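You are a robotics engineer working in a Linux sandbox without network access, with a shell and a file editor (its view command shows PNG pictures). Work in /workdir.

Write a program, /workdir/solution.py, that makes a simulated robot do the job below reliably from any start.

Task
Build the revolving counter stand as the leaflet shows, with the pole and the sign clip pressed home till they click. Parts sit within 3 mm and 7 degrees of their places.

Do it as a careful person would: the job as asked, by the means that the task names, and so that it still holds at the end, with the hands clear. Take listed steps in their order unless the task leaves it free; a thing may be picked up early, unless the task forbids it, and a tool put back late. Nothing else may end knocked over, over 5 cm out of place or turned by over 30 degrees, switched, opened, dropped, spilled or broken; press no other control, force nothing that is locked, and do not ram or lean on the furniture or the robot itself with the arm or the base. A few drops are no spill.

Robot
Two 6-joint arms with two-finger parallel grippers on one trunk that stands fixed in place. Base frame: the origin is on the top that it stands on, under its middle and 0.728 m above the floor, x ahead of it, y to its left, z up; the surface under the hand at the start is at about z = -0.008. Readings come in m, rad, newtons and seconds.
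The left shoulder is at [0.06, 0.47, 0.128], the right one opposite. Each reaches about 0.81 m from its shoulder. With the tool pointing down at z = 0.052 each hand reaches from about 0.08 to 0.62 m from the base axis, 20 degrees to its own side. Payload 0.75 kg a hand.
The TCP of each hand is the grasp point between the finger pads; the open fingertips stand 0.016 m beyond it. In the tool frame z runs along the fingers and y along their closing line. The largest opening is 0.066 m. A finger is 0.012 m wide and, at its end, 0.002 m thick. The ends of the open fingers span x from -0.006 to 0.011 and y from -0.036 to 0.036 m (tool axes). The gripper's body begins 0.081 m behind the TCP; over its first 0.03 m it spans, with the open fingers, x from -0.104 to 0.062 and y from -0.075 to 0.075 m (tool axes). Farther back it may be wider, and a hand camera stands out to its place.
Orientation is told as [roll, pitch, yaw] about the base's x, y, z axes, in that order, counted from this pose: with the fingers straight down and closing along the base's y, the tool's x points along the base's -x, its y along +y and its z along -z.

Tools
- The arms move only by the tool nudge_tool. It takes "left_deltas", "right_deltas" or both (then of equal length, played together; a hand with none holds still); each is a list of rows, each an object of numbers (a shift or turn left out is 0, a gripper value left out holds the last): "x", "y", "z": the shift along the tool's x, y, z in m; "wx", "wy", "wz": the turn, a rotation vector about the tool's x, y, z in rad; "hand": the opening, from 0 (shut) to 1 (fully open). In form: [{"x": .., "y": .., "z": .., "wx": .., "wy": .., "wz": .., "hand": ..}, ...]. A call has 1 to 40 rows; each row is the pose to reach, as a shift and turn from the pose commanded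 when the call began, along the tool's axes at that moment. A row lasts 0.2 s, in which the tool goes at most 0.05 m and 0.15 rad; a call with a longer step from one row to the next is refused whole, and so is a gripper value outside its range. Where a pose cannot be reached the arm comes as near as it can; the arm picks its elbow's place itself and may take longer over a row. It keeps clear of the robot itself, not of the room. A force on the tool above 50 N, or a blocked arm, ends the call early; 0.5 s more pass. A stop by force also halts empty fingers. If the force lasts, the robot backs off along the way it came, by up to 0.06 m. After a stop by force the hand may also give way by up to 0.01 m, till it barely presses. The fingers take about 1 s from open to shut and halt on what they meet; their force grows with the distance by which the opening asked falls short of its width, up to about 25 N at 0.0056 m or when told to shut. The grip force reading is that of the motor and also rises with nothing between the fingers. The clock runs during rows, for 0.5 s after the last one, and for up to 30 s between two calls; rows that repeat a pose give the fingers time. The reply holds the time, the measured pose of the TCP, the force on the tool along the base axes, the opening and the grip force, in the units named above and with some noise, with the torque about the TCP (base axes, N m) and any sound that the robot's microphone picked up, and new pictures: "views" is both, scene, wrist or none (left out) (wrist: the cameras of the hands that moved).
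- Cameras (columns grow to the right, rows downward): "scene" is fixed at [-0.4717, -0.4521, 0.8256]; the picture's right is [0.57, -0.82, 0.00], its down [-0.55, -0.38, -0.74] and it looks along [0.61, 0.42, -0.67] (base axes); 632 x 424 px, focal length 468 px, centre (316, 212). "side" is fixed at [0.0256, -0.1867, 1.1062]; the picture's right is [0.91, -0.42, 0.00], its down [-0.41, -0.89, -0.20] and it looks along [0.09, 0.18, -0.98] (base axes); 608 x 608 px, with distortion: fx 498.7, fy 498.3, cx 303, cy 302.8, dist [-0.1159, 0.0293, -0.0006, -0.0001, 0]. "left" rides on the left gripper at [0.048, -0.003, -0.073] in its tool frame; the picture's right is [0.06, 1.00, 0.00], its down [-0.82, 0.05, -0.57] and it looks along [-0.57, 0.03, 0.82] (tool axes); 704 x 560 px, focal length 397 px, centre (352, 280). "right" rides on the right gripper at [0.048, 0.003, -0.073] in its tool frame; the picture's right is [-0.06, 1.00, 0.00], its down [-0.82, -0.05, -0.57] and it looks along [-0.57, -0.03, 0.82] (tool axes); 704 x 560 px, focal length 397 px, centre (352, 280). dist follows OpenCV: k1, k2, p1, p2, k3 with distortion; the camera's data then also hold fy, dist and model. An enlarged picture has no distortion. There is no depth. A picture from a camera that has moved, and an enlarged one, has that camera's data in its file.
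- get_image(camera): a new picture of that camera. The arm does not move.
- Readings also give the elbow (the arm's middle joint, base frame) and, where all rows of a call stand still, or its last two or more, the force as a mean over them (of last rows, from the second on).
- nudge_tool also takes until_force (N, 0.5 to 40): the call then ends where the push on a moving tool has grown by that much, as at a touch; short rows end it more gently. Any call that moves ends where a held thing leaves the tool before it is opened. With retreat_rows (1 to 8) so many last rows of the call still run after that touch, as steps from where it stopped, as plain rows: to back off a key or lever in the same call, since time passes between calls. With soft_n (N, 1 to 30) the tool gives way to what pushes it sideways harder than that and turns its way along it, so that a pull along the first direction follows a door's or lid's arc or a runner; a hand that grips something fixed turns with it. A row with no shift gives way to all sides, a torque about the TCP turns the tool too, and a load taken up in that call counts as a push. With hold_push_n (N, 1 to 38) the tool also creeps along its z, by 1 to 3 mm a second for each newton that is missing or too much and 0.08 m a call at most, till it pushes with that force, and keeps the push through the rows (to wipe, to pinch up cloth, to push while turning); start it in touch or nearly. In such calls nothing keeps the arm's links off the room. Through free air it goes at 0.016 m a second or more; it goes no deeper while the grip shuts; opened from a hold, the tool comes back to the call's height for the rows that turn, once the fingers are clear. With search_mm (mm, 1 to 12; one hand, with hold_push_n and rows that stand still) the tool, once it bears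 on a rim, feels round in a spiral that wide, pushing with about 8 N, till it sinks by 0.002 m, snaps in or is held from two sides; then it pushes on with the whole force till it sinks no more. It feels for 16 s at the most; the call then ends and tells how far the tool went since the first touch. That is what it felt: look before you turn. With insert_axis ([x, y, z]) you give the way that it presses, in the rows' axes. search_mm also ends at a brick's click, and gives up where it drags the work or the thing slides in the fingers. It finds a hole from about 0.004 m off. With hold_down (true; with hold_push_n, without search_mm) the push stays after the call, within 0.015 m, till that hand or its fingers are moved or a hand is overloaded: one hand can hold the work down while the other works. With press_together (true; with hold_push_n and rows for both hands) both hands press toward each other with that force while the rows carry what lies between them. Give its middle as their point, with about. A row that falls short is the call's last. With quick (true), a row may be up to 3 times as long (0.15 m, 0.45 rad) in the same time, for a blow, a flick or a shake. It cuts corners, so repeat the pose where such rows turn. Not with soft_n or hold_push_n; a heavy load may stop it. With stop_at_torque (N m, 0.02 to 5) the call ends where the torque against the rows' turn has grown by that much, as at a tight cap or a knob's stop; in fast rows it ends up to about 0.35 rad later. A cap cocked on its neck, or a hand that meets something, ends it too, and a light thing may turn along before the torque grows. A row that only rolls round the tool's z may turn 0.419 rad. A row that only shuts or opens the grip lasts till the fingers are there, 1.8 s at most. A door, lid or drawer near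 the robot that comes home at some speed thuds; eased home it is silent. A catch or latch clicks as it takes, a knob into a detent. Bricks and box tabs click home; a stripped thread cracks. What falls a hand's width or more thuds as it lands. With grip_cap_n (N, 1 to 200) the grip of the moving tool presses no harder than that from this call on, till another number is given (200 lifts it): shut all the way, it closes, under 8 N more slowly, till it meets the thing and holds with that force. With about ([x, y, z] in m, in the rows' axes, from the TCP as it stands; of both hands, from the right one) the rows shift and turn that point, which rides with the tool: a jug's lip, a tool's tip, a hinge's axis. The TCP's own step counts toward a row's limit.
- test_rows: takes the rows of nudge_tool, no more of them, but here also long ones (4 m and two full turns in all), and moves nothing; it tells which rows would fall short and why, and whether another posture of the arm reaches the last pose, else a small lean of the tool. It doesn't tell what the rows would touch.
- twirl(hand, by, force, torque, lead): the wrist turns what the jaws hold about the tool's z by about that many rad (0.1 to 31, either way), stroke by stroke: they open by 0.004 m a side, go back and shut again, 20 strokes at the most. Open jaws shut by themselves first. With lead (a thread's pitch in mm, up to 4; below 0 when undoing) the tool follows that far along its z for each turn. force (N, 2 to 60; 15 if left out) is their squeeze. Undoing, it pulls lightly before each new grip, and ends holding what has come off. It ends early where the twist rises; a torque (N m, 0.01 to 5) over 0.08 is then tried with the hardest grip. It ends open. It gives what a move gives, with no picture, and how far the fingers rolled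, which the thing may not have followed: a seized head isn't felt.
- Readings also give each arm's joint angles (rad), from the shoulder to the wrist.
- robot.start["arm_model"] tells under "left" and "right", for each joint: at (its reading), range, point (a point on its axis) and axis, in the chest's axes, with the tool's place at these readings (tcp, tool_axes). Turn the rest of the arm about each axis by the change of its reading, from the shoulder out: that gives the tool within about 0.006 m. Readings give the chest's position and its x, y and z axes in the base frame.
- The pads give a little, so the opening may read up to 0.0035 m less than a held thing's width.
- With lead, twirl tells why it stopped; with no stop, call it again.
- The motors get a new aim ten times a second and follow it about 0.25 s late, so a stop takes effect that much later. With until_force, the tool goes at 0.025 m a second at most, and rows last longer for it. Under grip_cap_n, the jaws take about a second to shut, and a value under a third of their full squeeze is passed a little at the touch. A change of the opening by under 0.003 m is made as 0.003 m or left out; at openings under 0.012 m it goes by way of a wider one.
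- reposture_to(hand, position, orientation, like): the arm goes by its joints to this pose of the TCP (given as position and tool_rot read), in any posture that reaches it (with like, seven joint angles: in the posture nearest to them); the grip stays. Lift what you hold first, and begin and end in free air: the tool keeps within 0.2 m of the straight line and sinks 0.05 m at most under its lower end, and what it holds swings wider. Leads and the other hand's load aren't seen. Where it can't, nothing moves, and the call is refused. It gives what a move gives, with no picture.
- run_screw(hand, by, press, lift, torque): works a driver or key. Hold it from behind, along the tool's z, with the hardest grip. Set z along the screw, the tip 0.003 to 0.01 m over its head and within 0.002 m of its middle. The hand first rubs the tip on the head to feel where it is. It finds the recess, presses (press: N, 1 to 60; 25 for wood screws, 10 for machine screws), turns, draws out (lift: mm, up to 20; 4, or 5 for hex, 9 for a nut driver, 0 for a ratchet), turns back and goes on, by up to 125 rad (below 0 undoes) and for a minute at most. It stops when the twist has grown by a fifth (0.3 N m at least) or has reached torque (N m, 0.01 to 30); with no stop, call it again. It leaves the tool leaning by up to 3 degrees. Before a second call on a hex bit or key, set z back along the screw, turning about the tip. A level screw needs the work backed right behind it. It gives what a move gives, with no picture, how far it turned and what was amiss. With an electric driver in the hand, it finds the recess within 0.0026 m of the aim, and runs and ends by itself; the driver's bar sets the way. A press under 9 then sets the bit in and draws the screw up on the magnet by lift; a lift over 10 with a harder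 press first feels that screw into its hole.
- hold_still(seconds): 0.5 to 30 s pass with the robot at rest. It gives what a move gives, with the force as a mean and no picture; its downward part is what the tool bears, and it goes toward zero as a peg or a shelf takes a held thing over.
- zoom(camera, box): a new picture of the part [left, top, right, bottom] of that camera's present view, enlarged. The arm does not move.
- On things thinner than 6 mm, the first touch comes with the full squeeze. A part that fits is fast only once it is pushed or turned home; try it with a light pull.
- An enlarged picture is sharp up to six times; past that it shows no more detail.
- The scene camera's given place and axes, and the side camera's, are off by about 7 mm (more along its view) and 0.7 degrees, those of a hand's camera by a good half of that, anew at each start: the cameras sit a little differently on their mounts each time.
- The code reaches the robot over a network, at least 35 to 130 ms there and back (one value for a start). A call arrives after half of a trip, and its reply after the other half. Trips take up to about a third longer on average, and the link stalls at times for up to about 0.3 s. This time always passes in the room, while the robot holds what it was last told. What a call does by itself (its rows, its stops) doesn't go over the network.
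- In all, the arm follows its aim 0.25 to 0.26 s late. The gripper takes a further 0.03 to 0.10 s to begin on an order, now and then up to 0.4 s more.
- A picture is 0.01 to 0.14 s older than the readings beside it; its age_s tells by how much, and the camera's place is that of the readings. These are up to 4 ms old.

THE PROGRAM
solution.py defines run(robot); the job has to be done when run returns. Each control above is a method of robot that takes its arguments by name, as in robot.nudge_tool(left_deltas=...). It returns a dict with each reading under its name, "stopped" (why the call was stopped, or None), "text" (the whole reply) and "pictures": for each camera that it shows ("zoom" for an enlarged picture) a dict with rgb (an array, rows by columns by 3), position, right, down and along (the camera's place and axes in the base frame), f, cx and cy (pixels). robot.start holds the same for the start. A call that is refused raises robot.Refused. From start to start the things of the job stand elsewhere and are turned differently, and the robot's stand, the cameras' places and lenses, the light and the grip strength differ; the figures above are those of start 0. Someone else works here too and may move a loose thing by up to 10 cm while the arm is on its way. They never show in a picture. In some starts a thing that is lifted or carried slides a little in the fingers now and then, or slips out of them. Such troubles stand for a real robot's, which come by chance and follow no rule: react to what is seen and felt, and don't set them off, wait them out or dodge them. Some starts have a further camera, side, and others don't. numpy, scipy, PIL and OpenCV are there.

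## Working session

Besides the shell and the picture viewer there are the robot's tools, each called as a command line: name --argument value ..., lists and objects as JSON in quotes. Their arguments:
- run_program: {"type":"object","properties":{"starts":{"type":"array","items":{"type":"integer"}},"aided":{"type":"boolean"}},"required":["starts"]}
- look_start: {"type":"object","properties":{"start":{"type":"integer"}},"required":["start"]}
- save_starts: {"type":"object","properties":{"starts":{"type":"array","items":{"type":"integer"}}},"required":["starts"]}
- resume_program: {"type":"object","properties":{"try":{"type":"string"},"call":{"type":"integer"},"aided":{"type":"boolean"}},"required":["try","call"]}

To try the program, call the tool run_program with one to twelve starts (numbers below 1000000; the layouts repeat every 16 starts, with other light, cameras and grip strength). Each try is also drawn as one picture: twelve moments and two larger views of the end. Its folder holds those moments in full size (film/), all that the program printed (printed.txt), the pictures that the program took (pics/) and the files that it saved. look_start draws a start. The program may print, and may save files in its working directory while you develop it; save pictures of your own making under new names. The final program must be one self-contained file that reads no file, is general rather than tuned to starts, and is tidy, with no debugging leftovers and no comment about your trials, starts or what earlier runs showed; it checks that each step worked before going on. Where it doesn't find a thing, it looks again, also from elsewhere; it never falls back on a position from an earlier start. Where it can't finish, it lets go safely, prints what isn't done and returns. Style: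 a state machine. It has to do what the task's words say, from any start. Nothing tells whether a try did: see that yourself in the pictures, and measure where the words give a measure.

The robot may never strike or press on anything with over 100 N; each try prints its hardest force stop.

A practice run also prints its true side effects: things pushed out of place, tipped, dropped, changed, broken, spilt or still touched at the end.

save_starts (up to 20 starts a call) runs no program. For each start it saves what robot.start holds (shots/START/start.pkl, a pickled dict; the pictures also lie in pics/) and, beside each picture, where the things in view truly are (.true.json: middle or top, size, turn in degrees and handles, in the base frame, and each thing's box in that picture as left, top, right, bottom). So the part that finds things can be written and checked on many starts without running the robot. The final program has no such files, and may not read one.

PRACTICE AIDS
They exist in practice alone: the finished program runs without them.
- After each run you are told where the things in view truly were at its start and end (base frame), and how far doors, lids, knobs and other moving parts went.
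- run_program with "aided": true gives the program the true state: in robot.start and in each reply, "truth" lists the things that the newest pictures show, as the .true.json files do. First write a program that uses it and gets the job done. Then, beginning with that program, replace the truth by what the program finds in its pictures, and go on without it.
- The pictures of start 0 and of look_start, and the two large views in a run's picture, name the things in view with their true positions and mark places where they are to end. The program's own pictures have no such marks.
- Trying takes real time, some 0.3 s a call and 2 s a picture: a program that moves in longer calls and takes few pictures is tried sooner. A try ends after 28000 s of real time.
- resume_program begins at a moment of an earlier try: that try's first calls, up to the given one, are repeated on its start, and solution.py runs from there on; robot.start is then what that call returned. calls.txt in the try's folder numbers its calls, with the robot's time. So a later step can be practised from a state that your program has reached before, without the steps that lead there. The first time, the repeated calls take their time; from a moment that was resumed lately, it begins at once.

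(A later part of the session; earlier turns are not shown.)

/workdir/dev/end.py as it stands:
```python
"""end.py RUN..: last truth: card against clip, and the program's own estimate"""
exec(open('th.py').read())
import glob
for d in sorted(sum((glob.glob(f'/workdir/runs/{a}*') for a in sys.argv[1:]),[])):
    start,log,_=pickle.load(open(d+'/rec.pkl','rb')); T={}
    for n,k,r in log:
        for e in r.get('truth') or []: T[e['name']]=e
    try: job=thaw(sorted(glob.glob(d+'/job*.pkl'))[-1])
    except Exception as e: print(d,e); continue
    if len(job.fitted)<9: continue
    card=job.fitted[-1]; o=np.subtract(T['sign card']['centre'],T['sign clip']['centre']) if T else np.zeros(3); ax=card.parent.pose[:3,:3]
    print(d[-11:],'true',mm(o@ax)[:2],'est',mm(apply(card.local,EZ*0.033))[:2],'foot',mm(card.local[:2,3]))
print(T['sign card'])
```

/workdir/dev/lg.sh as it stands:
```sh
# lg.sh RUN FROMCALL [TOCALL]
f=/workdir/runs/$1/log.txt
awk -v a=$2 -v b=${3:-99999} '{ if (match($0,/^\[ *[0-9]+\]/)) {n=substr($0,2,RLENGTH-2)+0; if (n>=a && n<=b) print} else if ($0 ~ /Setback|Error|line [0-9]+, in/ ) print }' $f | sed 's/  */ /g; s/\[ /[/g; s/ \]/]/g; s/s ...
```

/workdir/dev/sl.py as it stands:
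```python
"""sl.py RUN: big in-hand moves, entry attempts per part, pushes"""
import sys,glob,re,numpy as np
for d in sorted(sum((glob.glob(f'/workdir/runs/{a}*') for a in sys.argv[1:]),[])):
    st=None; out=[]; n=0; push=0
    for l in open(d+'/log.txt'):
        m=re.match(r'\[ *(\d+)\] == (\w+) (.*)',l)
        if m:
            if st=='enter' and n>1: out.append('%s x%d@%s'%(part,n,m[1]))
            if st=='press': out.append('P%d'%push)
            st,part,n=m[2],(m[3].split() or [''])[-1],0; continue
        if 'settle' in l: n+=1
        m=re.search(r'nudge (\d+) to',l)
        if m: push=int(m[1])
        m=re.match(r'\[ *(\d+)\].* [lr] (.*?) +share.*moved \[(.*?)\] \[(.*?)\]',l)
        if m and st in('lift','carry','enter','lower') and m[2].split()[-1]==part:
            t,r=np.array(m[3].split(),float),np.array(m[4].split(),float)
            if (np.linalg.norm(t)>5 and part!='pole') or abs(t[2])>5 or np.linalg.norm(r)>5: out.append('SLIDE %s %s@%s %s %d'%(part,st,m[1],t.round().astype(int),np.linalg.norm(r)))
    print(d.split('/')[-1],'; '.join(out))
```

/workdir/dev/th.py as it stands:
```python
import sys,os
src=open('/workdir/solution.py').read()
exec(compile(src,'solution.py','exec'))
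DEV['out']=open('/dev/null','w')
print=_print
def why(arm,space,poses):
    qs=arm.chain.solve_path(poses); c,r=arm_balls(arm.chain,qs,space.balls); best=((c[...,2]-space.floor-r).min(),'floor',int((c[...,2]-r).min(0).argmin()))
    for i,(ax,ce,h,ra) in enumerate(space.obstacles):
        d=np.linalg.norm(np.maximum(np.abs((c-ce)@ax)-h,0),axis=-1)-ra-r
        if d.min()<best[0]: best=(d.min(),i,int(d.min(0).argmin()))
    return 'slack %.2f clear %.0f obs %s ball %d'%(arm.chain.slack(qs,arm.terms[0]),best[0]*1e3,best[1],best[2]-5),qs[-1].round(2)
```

run_program --starts '[146,148,149,150,151,152,153,154,155,156,157,158]' --aided true

```text
start 146: the program ran to its end; ended at 493 s after 355 calls; force stops 1, the hardest at 50 N; side effects: none; picture: runs/040_start146/film.png
truly, at the start (base frame, m): cast stand foot middle [0.179, 0.067, 0.018], turned -81.0 degrees; bearing ring middle [0.135, 0.202, -0.001], turned -100.0 degrees; hook hub middle [0.074, 0.293, 0.006], turned -48.0 degrees; display hook middle [0.096, -0.158, 0.019], turned 0.0 degrees; display hook middle [0.096, -0.208, 0.019], turned 0.0 degrees; display hook middle [0.096, -0.257, 0.019], turned 0.0 degrees; display hook middle [0.097, -0.307, 0.019], turned 0.0 degrees; sign card middle [0.251, -0.272, 0.032], turned -90.0 degrees; stand pole middle [0.262, 0.238, 0.127], turned -90.0 degrees; sign clip middle [0.239, -0.094, 0.012], turned -110.0 degrees; leaflet middle [0.41, -0.336, 0.136], turned -84.0 degrees; carton of carded spares middle [0.541, 0.529, 0.04], turned -94.0 degrees
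truly, at the end (base frame, m): cast stand foot middle [0.179, 0.067, 0.018], turned -81.0 degrees; bearing ring middle [0.179, 0.067, 0.193], turned -161.0 degrees; hook hub middle [0.178, 0.067, 0.213], turned 79.0 degrees; display hook middle [0.114, 0.08, 0.226], turned 169.0 degrees; display hook middle [0.191, 0.131, 0.226], turned 79.0 degrees; display hook middle [0.242, 0.054, 0.226], turned -11.0 degrees; display hook middle [0.165, 0.003, 0.226], turned -101.0 degrees; sign card middle [0.18, 0.067, 0.311], turned -101.0 degrees; stand pole middle [0.179, 0.067, 0.14], turned -120.0 degrees; sign clip middle [0.179, 0.067, 0.272], turned -101.0 degrees; leaflet middle [0.41, -0.336, 0.136], turned -84.0 degrees
[63] While pressing, the left arm was stopped in row 5 (left hand): the force on the tool passed its limit at 50 N (the readings a
[355] The stand is built.

start 148: the program ran to its end; ended at 477 s after 374 calls; force stops 0; side effects: none; picture: runs/040_start148/film.png
truly, at the start (base frame, m): cast stand foot middle [0.178, 0.032, 0.022], turned -105.0 degrees; bearing ring middle [0.042, 0.231, 0.002], turned -91.0 degrees; hook hub middle [0.141, 0.338, 0.01], turned -32.0 degrees; display hook middle [0.083, -0.161, 0.023], turned 2.0 degrees; display hook middle [0.085, -0.211, 0.023], turned 2.0 degrees; display hook middle [0.087, -0.261, 0.023], turned 2.0 degrees; display hook middle [0.089, -0.311, 0.023], turned 2.0 degrees; sign card middle [0.242, -0.269, 0.036], turned -88.0 degrees; stand pole middle [0.232, 0.241, 0.131], turned -88.0 degrees; sign clip middle [0.167, -0.138, 0.015], turned -101.0 degrees; leaflet middle [0.458, -0.222, 0.122], turned -75.0 degrees; carton of carded spares middle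 [0.5, 0.542, 0.045], turned -92.0 degrees
truly, at the end (base frame, m): cast stand foot middle [0.178, 0.032, 0.022], turned -105.0 degrees; bearing ring middle [0.178, 0.032, 0.198], turned 160.0 degrees; hook hub middle [0.178, 0.031, 0.217], turned 73.0 degrees; display hook middle [0.115, 0.051, 0.23], turned 163.0 degrees; display hook middle [0.197, 0.094, 0.23], turned 73.0 degrees; display hook middle [0.241, 0.012, 0.23], turned -17.0 degrees; display hook middle [0.158, -0.031, 0.23], turned -107.0 degrees; sign card middle [0.18, 0.031, 0.316], turned -108.0 degrees; stand pole middle [0.178, 0.032, 0.145], turned -104.0 degrees; sign clip middle [0.178, 0.032, 0.277], turned -108.0 degrees; leaflet middle [0.458, -0.222, 0.122], turned -75.0 degrees
[374] The stand is built.

start 149: the program ran to its end; ended at 455 s after 366 calls; force stops 0; side effects: none; picture: runs/040_start149/film.png
truly, at the start (base frame, m): cast stand foot middle [0.193, 0.031, 0.02], turned -128.0 degrees; bearing ring middle [0.123, 0.24, 0.002], turned -73.0 degrees; hook hub middle [0.1, 0.316, 0.009], turned -51.0 degrees; display hook middle [0.077, -0.158, 0.02], turned -5.0 degrees; display hook middle [0.073, -0.202, 0.02], turned -5.0 degrees; display hook middle [0.069, -0.247, 0.02], turned -5.0 degrees; display hook middle [0.065, -0.292, 0.02], turned -5.0 degrees; sign card middle [0.226, -0.279, 0.032], turned -95.0 degrees; stand pole middle [0.283, 0.228, 0.118], turned -95.0 degrees; sign clip middle [0.184, -0.127, 0.014], turned -79.0 degrees; leaflet middle [0.43, -0.136, 0.135], turned -98.0 degrees; carton of carded spares middle [0.587, 0.493, 0.103], turned 151.0 degrees
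truly, at the end (base frame, m): cast stand foot middle [0.193, 0.031, 0.02], turned -128.0 degrees; bearing ring middle [0.192, 0.031, 0.178], turned -138.0 degrees; hook hub middle [0.192, 0.031, 0.196], turned 72.0 degrees; display hook middle [0.136, 0.049, 0.208], turned 162.0 degrees; display hook middle [0.21, 0.087, 0.208], turned 72.0 degrees; display hook middle [0.249, 0.013, 0.208], turned -18.0 degrees; display hook middle [0.175, -0.025, 0.208], turned -108.0 degrees; sign card middle [0.194, 0.031, 0.285], turned -108.0 degrees; stand pole middle [0.193, 0.031, 0.13], turned -122.0 degrees; sign clip middle [0.193, 0.031, 0.25], turned -108.0 degrees; leaflet middle [0.43, -0.136, 0.135], turned -98.0 degrees
[366] The stand is built.

start 150: the program ran to its end; ended at 458 s after 355 calls; force stops 0; side effects: none; picture: runs/040_start150/film.png
truly, at the start (base frame, m): cast stand foot middle [0.162, 0.101, 0.025], turned -84.0 degrees; bearing ring middle [0.013, 0.176, 0.005], turned -63.0 degrees; hook hub middle [0.199, 0.38, 0.013], turned -41.0 degrees; display hook middle [0.088, -0.142, 0.026], turned 4.0 degrees; display hook middle [0.092, -0.192, 0.026], turned 4.0 degrees; display hook middle [0.096, -0.243, 0.026], turned 4.0 degrees; display hook middle [0.099, -0.293, 0.026], turned 4.0 degrees; sign card middle [0.25, -0.246, 0.039], turned -86.0 degrees; stand pole middle [0.224, 0.264, 0.136], turned -86.0 degrees; sign clip middle [0.187, -0.076, 0.018], turned -83.0 degrees; leaflet middle [0.44, -0.166, 0.132], turned -92.0 degrees; carton of carded spares middle [0.481, 0.574, 0.105], turned -3.0 degrees
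truly, at the end (base frame, m): cast stand foot middle [0.162, 0.101, 0.025], turned -84.0 degrees; bearing ring middle [0.162, 0.101, 0.203], turned -108.0 degrees; hook hub middle [0.161, 0.1, 0.223], turned -105.0 degrees; display hook middle [0.097, 0.117, 0.236], turned 165.0 degrees; display hook middle [0.179, 0.165, 0.236], turned 75.0 degrees; display hook middle [0.226, 0.084, 0.236], turned -15.0 degrees; display hook middle [0.145, 0.036, 0.237], turned -104.0 degrees; sign card middle [0.161, 0.101, 0.323], turned -104.0 degrees; stand pole middle [0.162, 0.101, 0.149], turned -104.0 degrees; sign clip middle [0.162, 0.101, 0.284], turned -104.0 degrees; leaflet middle [0.44, -0.166, 0.132], turned -92.0 degrees
[355] The stand is built.

start 151: the program ran to its end; ended at 484 s after 351 calls; force stops 0; side effects: none; picture: runs/040_start151/film.png
truly, at the start (base frame, m): cast stand foot middle [0.185, 0.078, 0.016], turned -101.0 degrees; bearing ring middle [-0.024, 0.156, -0.003], turned -61.0 degrees; hook hub middle [0.116, 0.281, 0.004], turned -68.0 degrees; display hook middle [0.061, -0.156, 0.016], turned -4.0 degrees; display hook middle [0.058, -0.202, 0.016], turned -4.0 degrees; display hook middle [0.055, -0.247, 0.016], turned -4.0 degrees; display hook middle [0.052, -0.293, 0.016], turned -4.0 degrees; sign card middle [0.212, -0.275, 0.028], turned -94.0 degrees; stand pole middle [0.257, 0.233, 0.116], turned -94.0 degrees; sign clip middle [0.334, -0.038, 0.009], turned -104.0 degrees; leaflet middle [0.409, -0.305, 0.118], turned -76.0 degrees
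truly, at the end (base frame, m): cast stand foot middle [0.185, 0.078, 0.016], turned -101.0 degrees; bearing ring middle [0.185, 0.078, 0.176], turned -171.0 degrees; hook hub middle [0.186, 0.079, 0.194], turned 69.0 degrees; display hook middle [0.129, 0.1, 0.206], turned 159.0 degrees; display hook middle [0.207, 0.135, 0.206], turned 69.0 degrees; display hook middle [0.242, 0.057, 0.206], turned -21.0 degrees; display hook middle [0.164, 0.023, 0.206], turned -111.0 degrees; sign card middle [0.186, 0.078, 0.285], turned -112.0 degrees; stand pole middle [0.185, 0.078, 0.128], turned -129.0 degrees; sign clip middle [0.185, 0.078, 0.249], turned -112.0 degrees; leaflet middle [0.409, -0.305, 0.118], turned -76.0 degrees
[351] The stand is built.

start 152: the program ran to its end; ended at 472 s after 376 calls; force stops 0; side effects: none; picture: runs/040_start152/film.png
truly, at the start (base frame, m): cast stand foot middle [0.181, 0.032, 0.025], turned -77.0 degrees; bearing ring middle [0.091, 0.199, 0.005], turned -94.0 degrees; hook hub middle [-0.007, 0.277, 0.012], turned -28.0 degrees; display hook middle [0.116, -0.152, 0.025], turned 6.0 degrees; display hook middle [0.121, -0.202, 0.025], turned 6.0 degrees; display hook middle [0.126, -0.252, 0.025], turned 6.0 degrees; display hook middle [0.131, -0.302, 0.025], turned 6.0 degrees; sign card middle [0.281, -0.251, 0.038], turned -84.0 degrees; stand pole middle [0.24, 0.258, 0.135], turned -84.0 degrees; sign clip middle [0.224, -0.152, 0.018], turned -97.0 degrees; leaflet middle [0.471, -0.282, 0.136], turned -79.0 degrees
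truly, at the end (base frame, m): cast stand foot middle [0.181, 0.032, 0.025], turned -77.0 degrees; bearing ring middle [0.181, 0.032, 0.202], turned -164.0 degrees; hook hub middle [0.181, 0.032, 0.222], turned 163.0 degrees; display hook middle [0.117, 0.051, 0.236], turned 163.0 degrees; display hook middle [0.2, 0.096, 0.236], turned 73.0 degrees; display hook middle [0.244, 0.013, 0.236], turned -17.0 degrees; display hook middle [0.161, -0.031, 0.236], turned -107.0 degrees; sign card middle [0.182, 0.032, 0.322], turned -108.0 degrees; stand pole middle [0.181, 0.032, 0.149], turned -108.0 degrees; sign clip middle [0.181, 0.032, 0.283], turned -108.0 degrees; leaflet middle [0.471, -0.282, 0.136], turned -79.0 degrees
[376] The stand is built.

start 153: the program ran to its end; ended at 494 s after 401 calls; force stops 0; side effects: none; picture: runs/040_start153/film.png
truly, at the start (base frame, m): cast stand foot middle [0.199, 0.068, 0.026], turned -80.0 degrees; bearing ring middle [0.052, 0.27, 0.005], turned -63.0 degrees; hook hub middle [0.213, 0.401, 0.013], turned -69.0 degrees; display hook middle [0.11, -0.123, 0.026], turned 3.0 degrees; display hook middle [0.113, -0.174, 0.026], turned 3.0 degrees; display hook middle [0.116, -0.225, 0.026], turned 3.0 degrees; display hook middle [0.119, -0.277, 0.026], turned 3.0 degrees; sign card middle [0.27, -0.231, 0.04], turned -87.0 degrees; stand pole middle [0.252, 0.279, 0.138], turned -87.0 degrees; sign clip middle [0.263, -0.095, 0.019], turned -83.0 degrees; leaflet middle [0.479, -0.074, 0.134], turned -74.0 degrees; carton of carded spares middle [0.515, 0.585, 0.046], turned -91.0 degrees
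truly, at the end (base frame, m): cast stand foot middle [0.199, 0.068, 0.026], turned -80.0 degrees; bearing ring middle [0.199, 0.068, 0.206], turned -169.0 degrees; hook hub middle [0.2, 0.069, 0.227], turned -22.0 degrees; display hook middle [0.137, 0.094, 0.24], turned 158.0 degrees; display hook middle [0.225, 0.131, 0.24], turned 68.0 degrees; display hook middle [0.262, 0.043, 0.24], turned -22.0 degrees; display hook middle [0.175, 0.006, 0.24], turned -112.0 degrees; sign card middle [0.198, 0.068, 0.328], turned -113.0 degrees; stand pole middle [0.199, 0.068, 0.152], turned -120.0 degrees; sign clip middle [0.199, 0.068, 0.288], turned -113.0 degrees
[401] The stand is built.

start 154: the program ran to its end; ended at 470 s after 353 calls; force stops 0; side effects: none; picture: runs/040_start154/film.png
truly, at the start (base frame, m): cast stand foot middle [0.165, -0.008, 0.02], turned -98.0 degrees; bearing ring middle [0.181, 0.207, 0.002], turned -72.0 degrees; hook hub middle [0.193, 0.329, 0.008], turned -93.0 degrees; display hook middle [0.08, -0.175, 0.02], turned -2.0 degrees; display hook middle [0.078, -0.22, 0.02], turned -2.0 degrees; display hook middle [0.076, -0.265, 0.02], turned -2.0 degrees; display hook middle [0.075, -0.311, 0.02], turned -2.0 degrees; sign card middle [0.234, -0.289, 0.032], turned -92.0 degrees; stand pole middle [0.265, 0.22, 0.119], turned -92.0 degrees; sign clip middle [0.222, -0.157, 0.014], turned -95.0 degrees; leaflet middle [0.465, -0.31, 0.137], turned -107.0 degrees
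truly, at the end (base frame, m): cast stand foot middle [0.165, -0.008, 0.02], turned -98.0 degrees; bearing ring middle [0.164, -0.008, 0.179], turned 132.0 degrees; hook hub middle [0.165, -0.008, 0.197], turned -17.0 degrees; display hook middle [0.108, 0.01, 0.209], turned 163.0 degrees; display hook middle [0.182, 0.049, 0.209], turned 73.0 degrees; display hook middle [0.221, -0.026, 0.209], turned -17.0 degrees; display hook middle [0.147, -0.065, 0.209], turned -107.0 degrees; sign card middle [0.167, -0.008, 0.287], turned -107.0 degrees; stand pole middle [0.165, -0.008, 0.131], turned -120.0 degrees; sign clip middle [0.165, -0.008, 0.251], turned -107.0 degrees; leaflet middle [0.465, -0.31, 0.137], turned -107.0 degrees
[353] The stand is built.

start 155: the program ran to its end; ended at 469 s after 382 calls; force stops 0; side effects: none; picture: runs/040_start155/film.png
truly, at the start (base frame, m): cast stand foot middle [0.184, 0.045, 0.027], turned -99.0 degrees; bearing ring middle [-0.017, 0.09, 0.006], turned -111.0 degrees; hook hub middle [0.139, 0.273, 0.014], turned -46.0 degrees; display hook middle [0.086, -0.15, 0.027], turned 4.0 degrees; display hook middle [0.09, -0.202, 0.027], turned 4.0 degrees; display hook middle [0.093, -0.253, 0.027], turned 4.0 degrees; display hook middle [0.096, -0.304, 0.027], turned 4.0 degrees; sign card middle [0.247, -0.258, 0.041], turned -86.0 degrees; stand pole middle [0.226, 0.252, 0.139], turned -86.0 degrees; sign clip middle [0.193, -0.114, 0.02], turned -107.0 degrees; leaflet middle [0.479, -0.118, 0.125], turned -72.0 degrees
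truly, at the end (base frame, m): cast stand foot middle [0.184, 0.045, 0.027], turned -99.0 degrees; bearing ring middle [0.184, 0.045, 0.207], turned 103.0 degrees; hook hub middle [0.184, 0.045, 0.228], turned 163.0 degrees; display hook middle [0.119, 0.065, 0.241], turned 163.0 degrees; display hook middle [0.204, 0.109, 0.241], turned 73.0 degrees; display hook middle [0.249, 0.025, 0.241], turned -17.0 degrees; display hook middle [0.163, -0.019, 0.241], turned -107.0 degrees; sign card middle [0.184, 0.046, 0.329], turned -108.0 degrees; stand pole middle [0.184, 0.045, 0.153], turned -108.0 degrees; sign clip middle [0.184, 0.045, 0.289], turned -108.0 degrees; leaflet middle [0.479, -0.118, 0.125], turned -72.0 degrees
[382] The stand is built.

start 156: the program ran to its end; ended at 481 s after 358 calls; force stops 0; side effects: none; picture: runs/040_start156/film.png
truly, at the start (base frame, m): cast stand foot middle [0.19, 0.072, 0.023], turned -85.0 degrees; bearing ring middle [-0.014, 0.174, 0.004], turned -95.0 degrees; hook hub middle [0.152, 0.247, 0.011], turned -105.0 degrees; display hook middle [0.06, -0.14, 0.023], turned -6.0 degrees; display hook middle [0.056, -0.187, 0.023], turned -6.0 degrees; display hook middle [0.051, -0.234, 0.023], turned -6.0 degrees; display hook middle [0.046, -0.28, 0.023], turned -6.0 degrees; sign card middle [0.209, -0.266, 0.035], turned -96.0 degrees; stand pole middle [0.268, 0.241, 0.126], turned -96.0 degrees; sign clip middle [0.186, -0.143, 0.016], turned -86.0 degrees; leaflet middle [0.462, -0.238, 0.121], turned -105.0 degrees; carton of carded spares middle [0.575, 0.502, 0.103], turned 170.0 degrees
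truly, at the end (base frame, m): cast stand foot middle [0.19, 0.072, 0.023], turned -85.0 degrees; bearing ring middle [0.19, 0.072, 0.188], turned -168.0 degrees; hook hub middle [0.19, 0.072, 0.207], turned 160.0 degrees; display hook middle [0.132, 0.093, 0.219], turned 160.0 degrees; display hook middle [0.211, 0.131, 0.219], turned 70.0 degrees; display hook middle [0.249, 0.052, 0.219], turned -19.0 degrees; display hook middle [0.169, 0.014, 0.219], turned -110.0 degrees; sign card middle [0.192, 0.072, 0.3], turned -110.0 degrees; stand pole middle [0.19, 0.072, 0.138], turned -118.0 degrees; sign clip middle [0.19, 0.072, 0.263], turned -110.0 degrees; leaflet middle [0.462, -0.238, 0.121], turned -105.0 degrees
[69] Setback: the bearing ring is not where it was
[358] The stand is built.

start 157: the program ran to its end; ended at 490 s after 366 calls; force stops 0; side effects: none; picture: runs/040_start157/film.png
truly, at the start (base frame, m): cast stand foot middle [0.191, 0.046, 0.022], turned -85.0 degrees; bearing ring middle [0.215, 0.267, 0.004], turned -109.0 degrees; hook hub middle [0.039, 0.311, 0.01], turned -95.0 degrees; display hook middle [0.077, -0.172, 0.022], turned -6.0 degrees; display hook middle [0.072, -0.216, 0.022], turned -6.0 degrees; display hook middle [0.068, -0.26, 0.022], turned -6.0 degrees; display hook middle [0.063, -0.305, 0.022], turned -6.0 degrees; sign card middle [0.228, -0.294, 0.034], turned -96.0 degrees; stand pole middle [0.287, 0.212, 0.119], turned -96.0 degrees; sign clip middle [0.221, -0.104, 0.016], turned -81.0 degrees; leaflet middle [0.443, -0.221, 0.131], turned -98.0 degrees
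truly, at the end (base frame, m): cast stand foot middle [0.191, 0.046, 0.022], turned -85.0 degrees; bearing ring middle [0.191, 0.046, 0.178], turned 75.0 degrees; hook hub middle [0.19, 0.046, 0.195], turned 74.0 degrees; display hook middle [0.134, 0.062, 0.207], turned 164.0 degrees; display hook middle [0.207, 0.102, 0.207], turned 74.0 degrees; display hook middle [0.247, 0.03, 0.207], turned -16.0 degrees; display hook middle [0.175, -0.01, 0.207], turned -105.0 degrees; sign card middle [0.192, 0.046, 0.283], turned 73.0 degrees; stand pole middle [0.191, 0.046, 0.131], turned -123.0 degrees; sign clip middle [0.191, 0.046, 0.249], turned -107.0 degrees; leaflet middle [0.443, -0.221, 0.131], turned -98.0 degrees
[72] Setback: the bearing ring is not where it was
[366] The stand is built.

start 158: the program ran to its end; ended at 487 s after 389 calls; force stops 0; side effects: none; picture: runs/040_start158/film.png
truly, at the start (base frame, m): cast stand foot middle [0.158, 0.094, 0.016], turned -96.0 degrees; bearing ring middle [0.161, 0.233, -0.003], turned -77.0 degrees; hook hub middle [0.019, 0.337, 0.004], turned -83.0 degrees; display hook middle [0.06, -0.149, 0.016], turned -3.0 degrees; display hook middle [0.057, -0.196, 0.016], turned -3.0 degrees; display hook middle [0.055, -0.243, 0.016], turned -3.0 degrees; display hook middle [0.052, -0.291, 0.016], turned -3.0 degrees; sign card middle [0.21, -0.268, 0.028], turned -93.0 degrees; stand pole middle [0.249, 0.241, 0.119], turned -93.0 degrees; sign clip middle [0.187, -0.126, 0.009], turned -61.0 degrees; leaflet middle [0.434, -0.28, 0.131], turned -77.0 degrees; carton of carded spares middle [0.545, 0.515, 0.06], turned -97.0 degrees
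truly, at the end (base frame, m): cast stand foot middle [0.158, 0.094, 0.016], turned -96.0 degrees; bearing ring middle [0.158, 0.094, 0.183], turned -167.0 degrees; hook hub middle [0.158, 0.094, 0.201], turned -17.0 degrees; display hook middle [0.098, 0.112, 0.214], turned 163.0 degrees; display hook middle [0.176, 0.154, 0.214], turned 73.0 degrees; display hook middle [0.217, 0.076, 0.214], turned -17.0 degrees; display hook middle [0.14, 0.034, 0.215], turned -105.0 degrees; sign card middle [0.158, 0.094, 0.295], turned 73.0 degrees; stand pole middle [0.158, 0.094, 0.132], turned -113.0 degrees; sign clip middle [0.158, 0.094, 0.258], turned -107.0 degrees; leaflet middle [0.434, -0.28, 0.131], turned -77.0 degrees
[68] Setback: the bearing ring is not where it was
[268] Setback: the right arm was short of its aim
[276] Setback: the right arm was short of its aim
[352] Setback: the sign card is not where it was
[389] The stand is built.
```

```bash
cd /workdir/dev && ls && cp -r src src_ctx12_0 && wc -l src/*.py && bash lg.sh 040_start158 258 282
```

```text
__pycache__
a1.py
a2.py
a3.py
a4.py
a5.py
a6.py
ab.py
base0.py
bench.py
build.py
c1.py
c2.py
cal2_tail.py
cal_left.pkl
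cardall.py
cardtilt.py
ce.py
ce.sh
clr.py
col.py
col2.py
cross.py
debug.py
dims.py
ds.py
e1.py
e10.py
e11.py
e12.py
e2.py
e3.py
e4.py
e5.py
e7.py
e8.py
e9.py
e_tmp.py
ed.py
end.py
f1.py
f2.py
f3.py
f4.py
f5.py
fault_tail.py
final.py
flip_tail.py
g1.py
g2.py
g3.py
h1.py
h2.py
h3.py
hb.py
hk.py
hook_tail.py
k1.py
kin.py
lg.sh
m.png
m2.png
mont.py
pk.py
plan.py
pr.py
rall.sh
replay.py
rg.py
rp
rs.py
rscan.sh
sc.py
sc2.py
scan.py
sheet.py
sheet_scene.png
sheet_side.png
sing_tail.py
sl.py
sm.py
src
src_ctx10_0
src_ctx10_1
src_ctx11_0
src_ctx4_0
src_ctx5_0
src_ctx6_0
src_ctx6_1
src_ctx7_0
src_ctx8_0
src_ctx9_0
src_ctx9_1
stock.py
stock2.py
stock3.py
t1.py
t2.py
t3.py
t4.py
t5.py
t6.py
t7.py
tail1.py
th.py
v001.jpg
v002.jpg
v003.jpg
v004.jpg
v005.jpg
v006.jpg
v007.jpg
v008.jpg
v009.jpg
v010.jpg
v011.jpg
v012.jpg
v013.jpg
v014.jpg
v015.jpg
v016.jpg
v017.jpg
v018.jpg
v019.jpg
v020.jpg
v021.jpg
v022.jpg
v023.jpg
v024.jpg
v025.jpg
v026.jpg
v027.jpg
v028.jpg
v029.jpg
v030.jpg
v031.jpg
v032.jpg
v033.jpg
v034.jpg
v035.jpg
v036.jpg
v037.jpg
v038.jpg
v039.jpg
v040.jpg
v041.jpg
v042.jpg
v043.jpg
v044.jpg
v045.jpg
v046.jpg
v047.jpg
v048.jpg
v049.jpg
v050.jpg
v051.jpg
v052.jpg
v053.jpg
v054.jpg
v055.jpg
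v056.jpg
v057.jpg
v058.jpg
v059.jpg
v060.jpg
v061.jpg
v062.jpg
v063.jpg
v064.jpg
v065.jpg
v066.jpg
v067.jpg
v068.jpg
v069.jpg
v070.jpg
v071.jpg
v072.jpg
v073.jpg
v074.jpg
v075.jpg
v076.jpg
v077.jpg
v078.jpg
v079.jpg
v080.jpg
v081.jpg
v082.jpg
v083.jpg
v084.jpg
v085.jpg
v086.jpg
v087.jpg
v088.jpg
v089.jpg
v090.jpg
v091.jpg
v092.jpg
v093.jpg
v094.jpg
why4.py
why5.py
   113 src/s00_head.py
   128 src/s10_shape.py
   160 src/s20_parts.py
   210 src/s30_vision.py
    88 src/s40_chain.py
   136 src/s50_belief.py
   254 src/s55_arm.py
    82 src/s60_plan.py
   363 src/s65_scene.py
    77 src/s68_grips.py
   620 src/s70_job.py
  2231 total
[258] v087 r hub 0.86 n 162 sur 1.5 moved [-0.2 -0.8 0.3] [3.5 0. 5.7] off [-0.7 2.6 0.8]
[258] v087 r hook 0.86 n 129 sur 2.7 moved [0.3 0.3 -0.5] [-1.4 0.3 -5.] off [-0.2 4.3 0.]
[258] TRIAL hook 1 of 2 [0.85 0.86] max 0.86
[258] == straighten_hook hook
[259] glide miss [0.5 -1.2 -1.1] [-0.2 0. -0.1] F [-5.1 -16.7 -6.5]
[260] glide miss [0.3 -0.3 -1.7] [-0.2 0.2 -0.1] F [7.9 20.9 7.5]
[261] glide miss [0.3 0.7 0.4] [-0.1 0.1 -0.1] F [-6.8 -19.6 -11.3]
[262] v088 r hub 0.88 n 22 sur 1.0 moved [-0.2 0.4 1.2] [0.8 0.2 1.6] off [-0.6 1.8 0.8]
[262] TRIAL hub 1 of 2 [0. 0.88] max 0.88
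[262] v088 r hook 0.84 n 129 sur 1.3 moved [0.2 -0.1 -0.4] [0.2 -0.1 1.3] off [0.2 2. 0.6]
[262] == choose_hand hook
[262] == approach hook
[264] v089 r hook 0.87 n 63 sur 1.7 moved [-0.7 -1.4 -0.8] [0.2 -0.1 0.5] off [-1.1 1.8 -0.4]
[264] == grasp hook
[265] glide miss [0.3 -0.4 0.9] [0. 0.3 -0.1] F [2. 0.9 7.]
[266] v090 r hook 0.90 n 68 sur 1.5 moved [-0.1 -0.1 -1.2] [0.2 0. 0.2] off [-0.6 1.7 0.6]
[267] SHORT ["right hand out of reach, approached as far as the arm can: row 3 (row 3: the arm would meet the robot's body; short by 0.003 m and 0.0 r
[268] PRINT Setback: the right arm was short of its aim
[268] == recover hook
[269] fingers 32.0 -> 32.0
[270] glide miss [-1.7 -1.8 -0.] [0. 0.2 0.2] F [-1.1 2.7 -9.6]
[270] == choose_hand hook
[270] == approach hook
[272] v091 r hook 0.89 n 64 sur 0.4 moved [0.2 -0.2 0.1] [0.1 0. 0.] off [-0.7 1.6 0.5]
[272] == grasp hook
[273] glide miss [-1.1 -0.1 -0.] [-0.4 -0.1 -0.1] F [3.1 -0.5 7.5]
[274] v092 r hook 0.84 n 75 sur 1.5 moved [-0.3 -0.2 -0.7] [0.1 -0. 0.] off [-0.3 1.8 1.]
[275] SHORT ["right hand out of reach, approached as far as the arm can: row 2 (row 2: the arm would meet the robot's body; short by 0.005 m and 0.0 r
[276] PRINT Setback: the right arm was short of its aim
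[276] == recover hook
[277] fingers 32.0 -> 32.0
[278] glide miss [-0.5 0.6 -0.] [0. 0.1 0.1] F [-1.6 2.4 -10.6]
[278] == choose_hand hook
[278] == approach hook
[280] v093 r hook 0.86 n 63 sur 0.6 moved [0.3 -0.2 0.1] [0. 0.1 0.] off [-0.2 2. 1.]
[280] == grasp hook
[281] glide miss [-0.1 -0.3 0.1] [-0.3 0. -0.1] F [2.1 0. 6.8]
[282] v094 r hook 0.89 n 69 sur 0.7 moved [-0.1 -0.2 -0.2] [0.1 0. 0.] off [-0.2 1.9 1.1]
```

```bash
cd /workdir/dev && python3 cross.py 040; python3 end.py 040; python3 sl.py 040
```

```text
040_start146 r@289 [-0.0549 -0.0545 -0.157 ]; r@297 [-0.0592 -0.0591  0.0612]
040_start148 r@303 [ 0.0614  0.0599 -0.0604]; r@312 [-0.0631  0.0569  0.0693]
040_start150 r@284 [-0.0496 -0.0491 -0.0569]; r@292 [0.0539 0.0535 0.1622]
040_start155 r@291 [ 0.0749 -0.0459 -0.0874]; r@304 [-0.0573 -0.0572  0.0635]
040_start158 r@267 [1.0201 0.9962] SHORT; r@275 [1.1093 1.0847] SHORT
12
40_start146 true [ 0.2 -0.6] est [-0.2 -1.8] foot [-0.2  0.2]
40_start148 true [-0.3 -1.9] est [-0.1 -1.4] foot [-0.1  0. ]
40_start149 true [ 0.4 -0.9] est [ 0.6 -1.4] foot [0.5 0.1]
40_start150 true [-0.   0.9] est [-0.4  0.7] foot [-0.7 -0.2]
40_start151 true [ 0.5 -0.6] est [-0.5 -1.5] foot [-0.5  0.2]
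40_start152 true [ 0.2 -0.6] est [ 0.4 -1. ] foot [0.4 0.1]
40_start153 true [-0.5  0.8] est [-0.8  1.4] foot [-0.8 -0.2]
40_start154 true [ 0.6 -1.8] est [ 0.7 -2.1] foot [0.8 0. ]
40_start155 true [0.9 0.6] est [0.2 1. ] foot [ 0.1 -0.1]
40_start156 true [ 0.6 -1.8] est [-0.3 -1.8] foot [-0.3  0.3]
40_start157 true [ 0.3 -0.6] est [ 0.4 -1.7] foot [0.3 0.2]
40_start158 true [-0.1  0.2] est [0.7 0.4] foot [0.7 0.1]
{'name': 'sign card', 'centre': [0.158, 0.094, 0.295], 'size': [0.109, 0.002, 0.065], 'yaw': 73.0, 'tilt': 0, 'foot_top_z': [0.263, 0.328]}
040_start146 P26; SLIDE ring carry@84 [-2  5  2] 0; P20
040_start148 P20; P20
040_start149 SLIDE pole lift@34 [ 1  0 15] 0; SLIDE hook carry@266 [0 0 4] 6; P14
040_start150 P14; P20
040_start151 P20
040_start152 P20; P20
040_start153 P14; SLIDE ring carry@86 [-2  5  1] 0; P14
040_start154 P8; P14; SLIDE card carry@334 [ 6 -5 12] 8
040_start155 P20; card x2@371
040_start156 P26; P14
040_start157 P20
040_start158 SLIDE pole lift@34 [ 0 -2 35] 0; SLIDE hub lift@120 [6 1 4] 15
```

```bash
cd /workdir/dev && bash lg.sh 040_start158 240 258; echo ...; bash lg.sh 040_start158 282 300; grep -n "SHORT" ../runs/040_start158/printed.txt | cut -c1-600
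```

```text
[240] v081 l hub 0.90 n 188 sur 0.8 moved [-0. 0.2 0.] [0.1 -0. 0.] off [-0.6 2.3 0.8]
[240] v082 r hub 0.84 n 132 sur 0.7 moved [-0.2 -0.3 -0.1] [0.1 0.1 0.1] off [-0.6 2.3 0.9]
[240] v081 l pole 0.87 n 76 sur 0.1 moved [0.1 -0. -0.1] [0. 0. -0.] off [-0.3 2.3 1.4]
[240] v082 r pole 0.79 n 38 sur 0.3 moved [-0.2 0.1 -0.] [-0. -0. 0.] off [-0.3 2.3 1.4]
[240] v081 l hook 0.83 n 104 sur 1.4 moved [-0.3 -0.1 -0.1] [-0.2 0.3 0.2] off [0.3 2.5 1.6]
[240] v082 r hook 0.75 n 80 sur 1.2 moved [0.1 0. -0.2] [-0. -0.1 0.] off [0.3 2.5 1.9]
[242] settle 2 from [1.1 0.2 -4.5] to [-0.2 0.3 0.2] [-0.1 0.2 0.1]
[243] nudge to [-0. 0.3 2.1] [0. 0. 0.4] h 14.1 F [3. 14. 7.]
[244] nudge to [0.1 0.2 2.9] [0.1 -0. 0.4] h 7.2 F [2. 15. 7.]
[244] == lower hook
[245] nudge to [-0.3 -0.1 3.] [0.3 0.2 -0.] h 0.2 F [2. 13. 6.]
[246] v083 r hook 0.79 n 65 sur 1.0 moved [0.6 0. -0.7] [0.1 1.2 0.] off [0.2 2.1 2.6]
[246] TRIAL hook 1 of 2 [0.71 0.79] max 0.79
[246] == release hook
[248] fingers 31.7 -> 31.5
[249] glide miss [1.2 0.7 -0.9] [-0.3 0.1 -0.1] F [1.1 1.1 -7.1]
[249] == check hook
[251] v084 l hub 0.92 n 160 sur 0.9 moved [0.3 0.1 -0.3] [-0.2 -0. 0.1] off [-0.7 2.7 1.]
[251] v085 r hub 0.83 n 142 sur 0.7 moved [-0.2 0.3 0.1] [0. -0.1 -0.3] off [-0.7 2.7 1.1]
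[251] v084 l pole 0.83 n 76 sur 0.2 moved [0. -0.1 -0.1] [0. 0. -0.] off [-0.5 2.7 1.6]
[251] v085 r pole 0.89 n 65 sur 0.2 moved [-0.1 0.1 -0.1] [-0. -0. 0.] off [-0.5 2.7 1.6]
[251] v084 l hook 0.81 n 109 sur 2.3 moved [-0.3 -0. -0.2] [-2.1 2. 1.7] off [0.3 2.7 1.]
[251] v085 r hook 0.81 n 61 sur 1.6 moved [0.3 -0.4 -0.4] [0.1 -3.3 -0.1] off [0.3 2.3 0.7]
[251] == choose_hand hook
[252] == turn_hub hook
[254] v086 r hub 0.86 n 61 sur 0.6 moved [-0.1 0.1 0.] [-0.1 -0. -0.1] off [-0.8 2.6 1.]
[254] v086 r hook 0.59 n 48 sur 1.9 moved [-0.3 0.2 0.3] [-0.4 0.2 -0.6] off [-0.4 2.8 0.6]
[254] v086 r hook 0.73 n 70 sur 0.5 moved [0. -0. 0.] [0.1 -0.1 0.] off [0.3 2.5 0.5]
[255] glide miss [1. 1.4 2.1] [0.5 -0.1 -0.1] F [-1.6 -3.3 3.]
[258] v087 r hub 0.86 n 162 sur 1.5 moved [-0.2 -0.8 0.3] [3.5 0. 5.7] off [-0.7 2.6 0.8]
[258] v087 r hook 0.86 n 129 sur 2.7 moved [0.3 0.3 -0.5] [-1.4 0.3 -5.] off [-0.2 4.3 0.]
[258] TRIAL hook 1 of 2 [0.85 0.86] max 0.86
[258] == straighten_hook hook
...
[282] v094 r hook 0.89 n 69 sur 0.7 moved [-0.1 -0.2 -0.2] [0.1 0. 0.] off [-0.2 1.9 1.1]
[283] glide miss [-1.4 -0.1 -1.2] [-0.4 -0.2 -0.3] F [2.2 -0.3 6.5]
[285] settle 2 from [-1.4 -0.1 -1.2] to [-0.9 1.3 -0.3] [0.3 0.2 -0.3]
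[286] fingers 0.0 -> 16.8
[286] == lift hook
[287] glide miss [-1.3 -1. -2.6] [0. 0.4 0.] F [-1.3 1.2 -8.9]
[288] v095 r hook 0.78 n 75 sur 1.2 moved [0.1 -0.2 -1.2] [0.3 0.1 0.1] off [0.9 2.5 2.]
[288] TRIAL hook 1 of 2 [0.75 0.78] max 0.78
[288] == carry hook
[290] v096 r hook 0.77 n 72 sur 0.7 moved [-0. -0. 0.2] [0.1 0.4 -0.] off [0.2 2.8 1.3]
[293] v097 l hub 0.93 n 117 sur 1.0 moved [0.9 -0.5 -0.3] [0.2 0.4 0.] off [-1. 2. 0.9]
[293] v098 r hub 0.86 n 90 sur 0.8 moved [0.7 0.3 0.6] [-0.2 -0. 0.2] off [-0.8 1.8 0.7]
[293] v097 l pole 0.85 n 72 sur 0.3 moved [0. 0.2 -0.1] [-0. 0. 0.] off [-1.5 2.1 1.7]
[293] v097 l hook 0.84 n 119 sur 3.3 moved [-1.1 -1.1 -0.5] [-1. 1.2 1.] off [-0.2 2.3 1.7]
[293] v098 r hook 0.77 n 72 sur 1.0 moved [0.4 0. -0.9] [0.1 -1.5 -0.2] off [-0.2 2.3 1.9]
[294] glide miss [-1. -0.8 -3.8] [-0.3 -0. -0.2] F [1.1 10.5 7.5]
[294] == enter hook
[296] v099 l hub 0.94 n 112 sur 2.2 moved [0.4 0.7 -0.2] [0. 0.1 0.] off [-0.5 2.9 1.]
[296] v100 r hub 0.90 n 106 sur 1.2 moved [-0.8 -0.1 0.1] [0. -0.1 0.] off [-0.6 3.1 1.2]
[296] v099 l pole 0.84 n 72 sur 0.8 moved [0.1 0.4 -0.1] [-0. 0. 0.] off [-1.3 3.3 1.9]
[296] v100 r pole 0.83 n 33 sur 0.3 moved [-0.3 -0.1 0.1] [-0. -0.1 0.] off [-1.2 3.3 2.]
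[296] v099 l hook 0.84 n 101 sur 2.0 moved [0.4 0.3 0.] [-0.2 0.2 0.2] off [0.7 3. 1.9]
[296] v100 r hook 0.75 n 72 sur 0.8 moved [-0.1 0. 0.2] [0. -0.2 -0.] off [0.7 3. 2.1]
```

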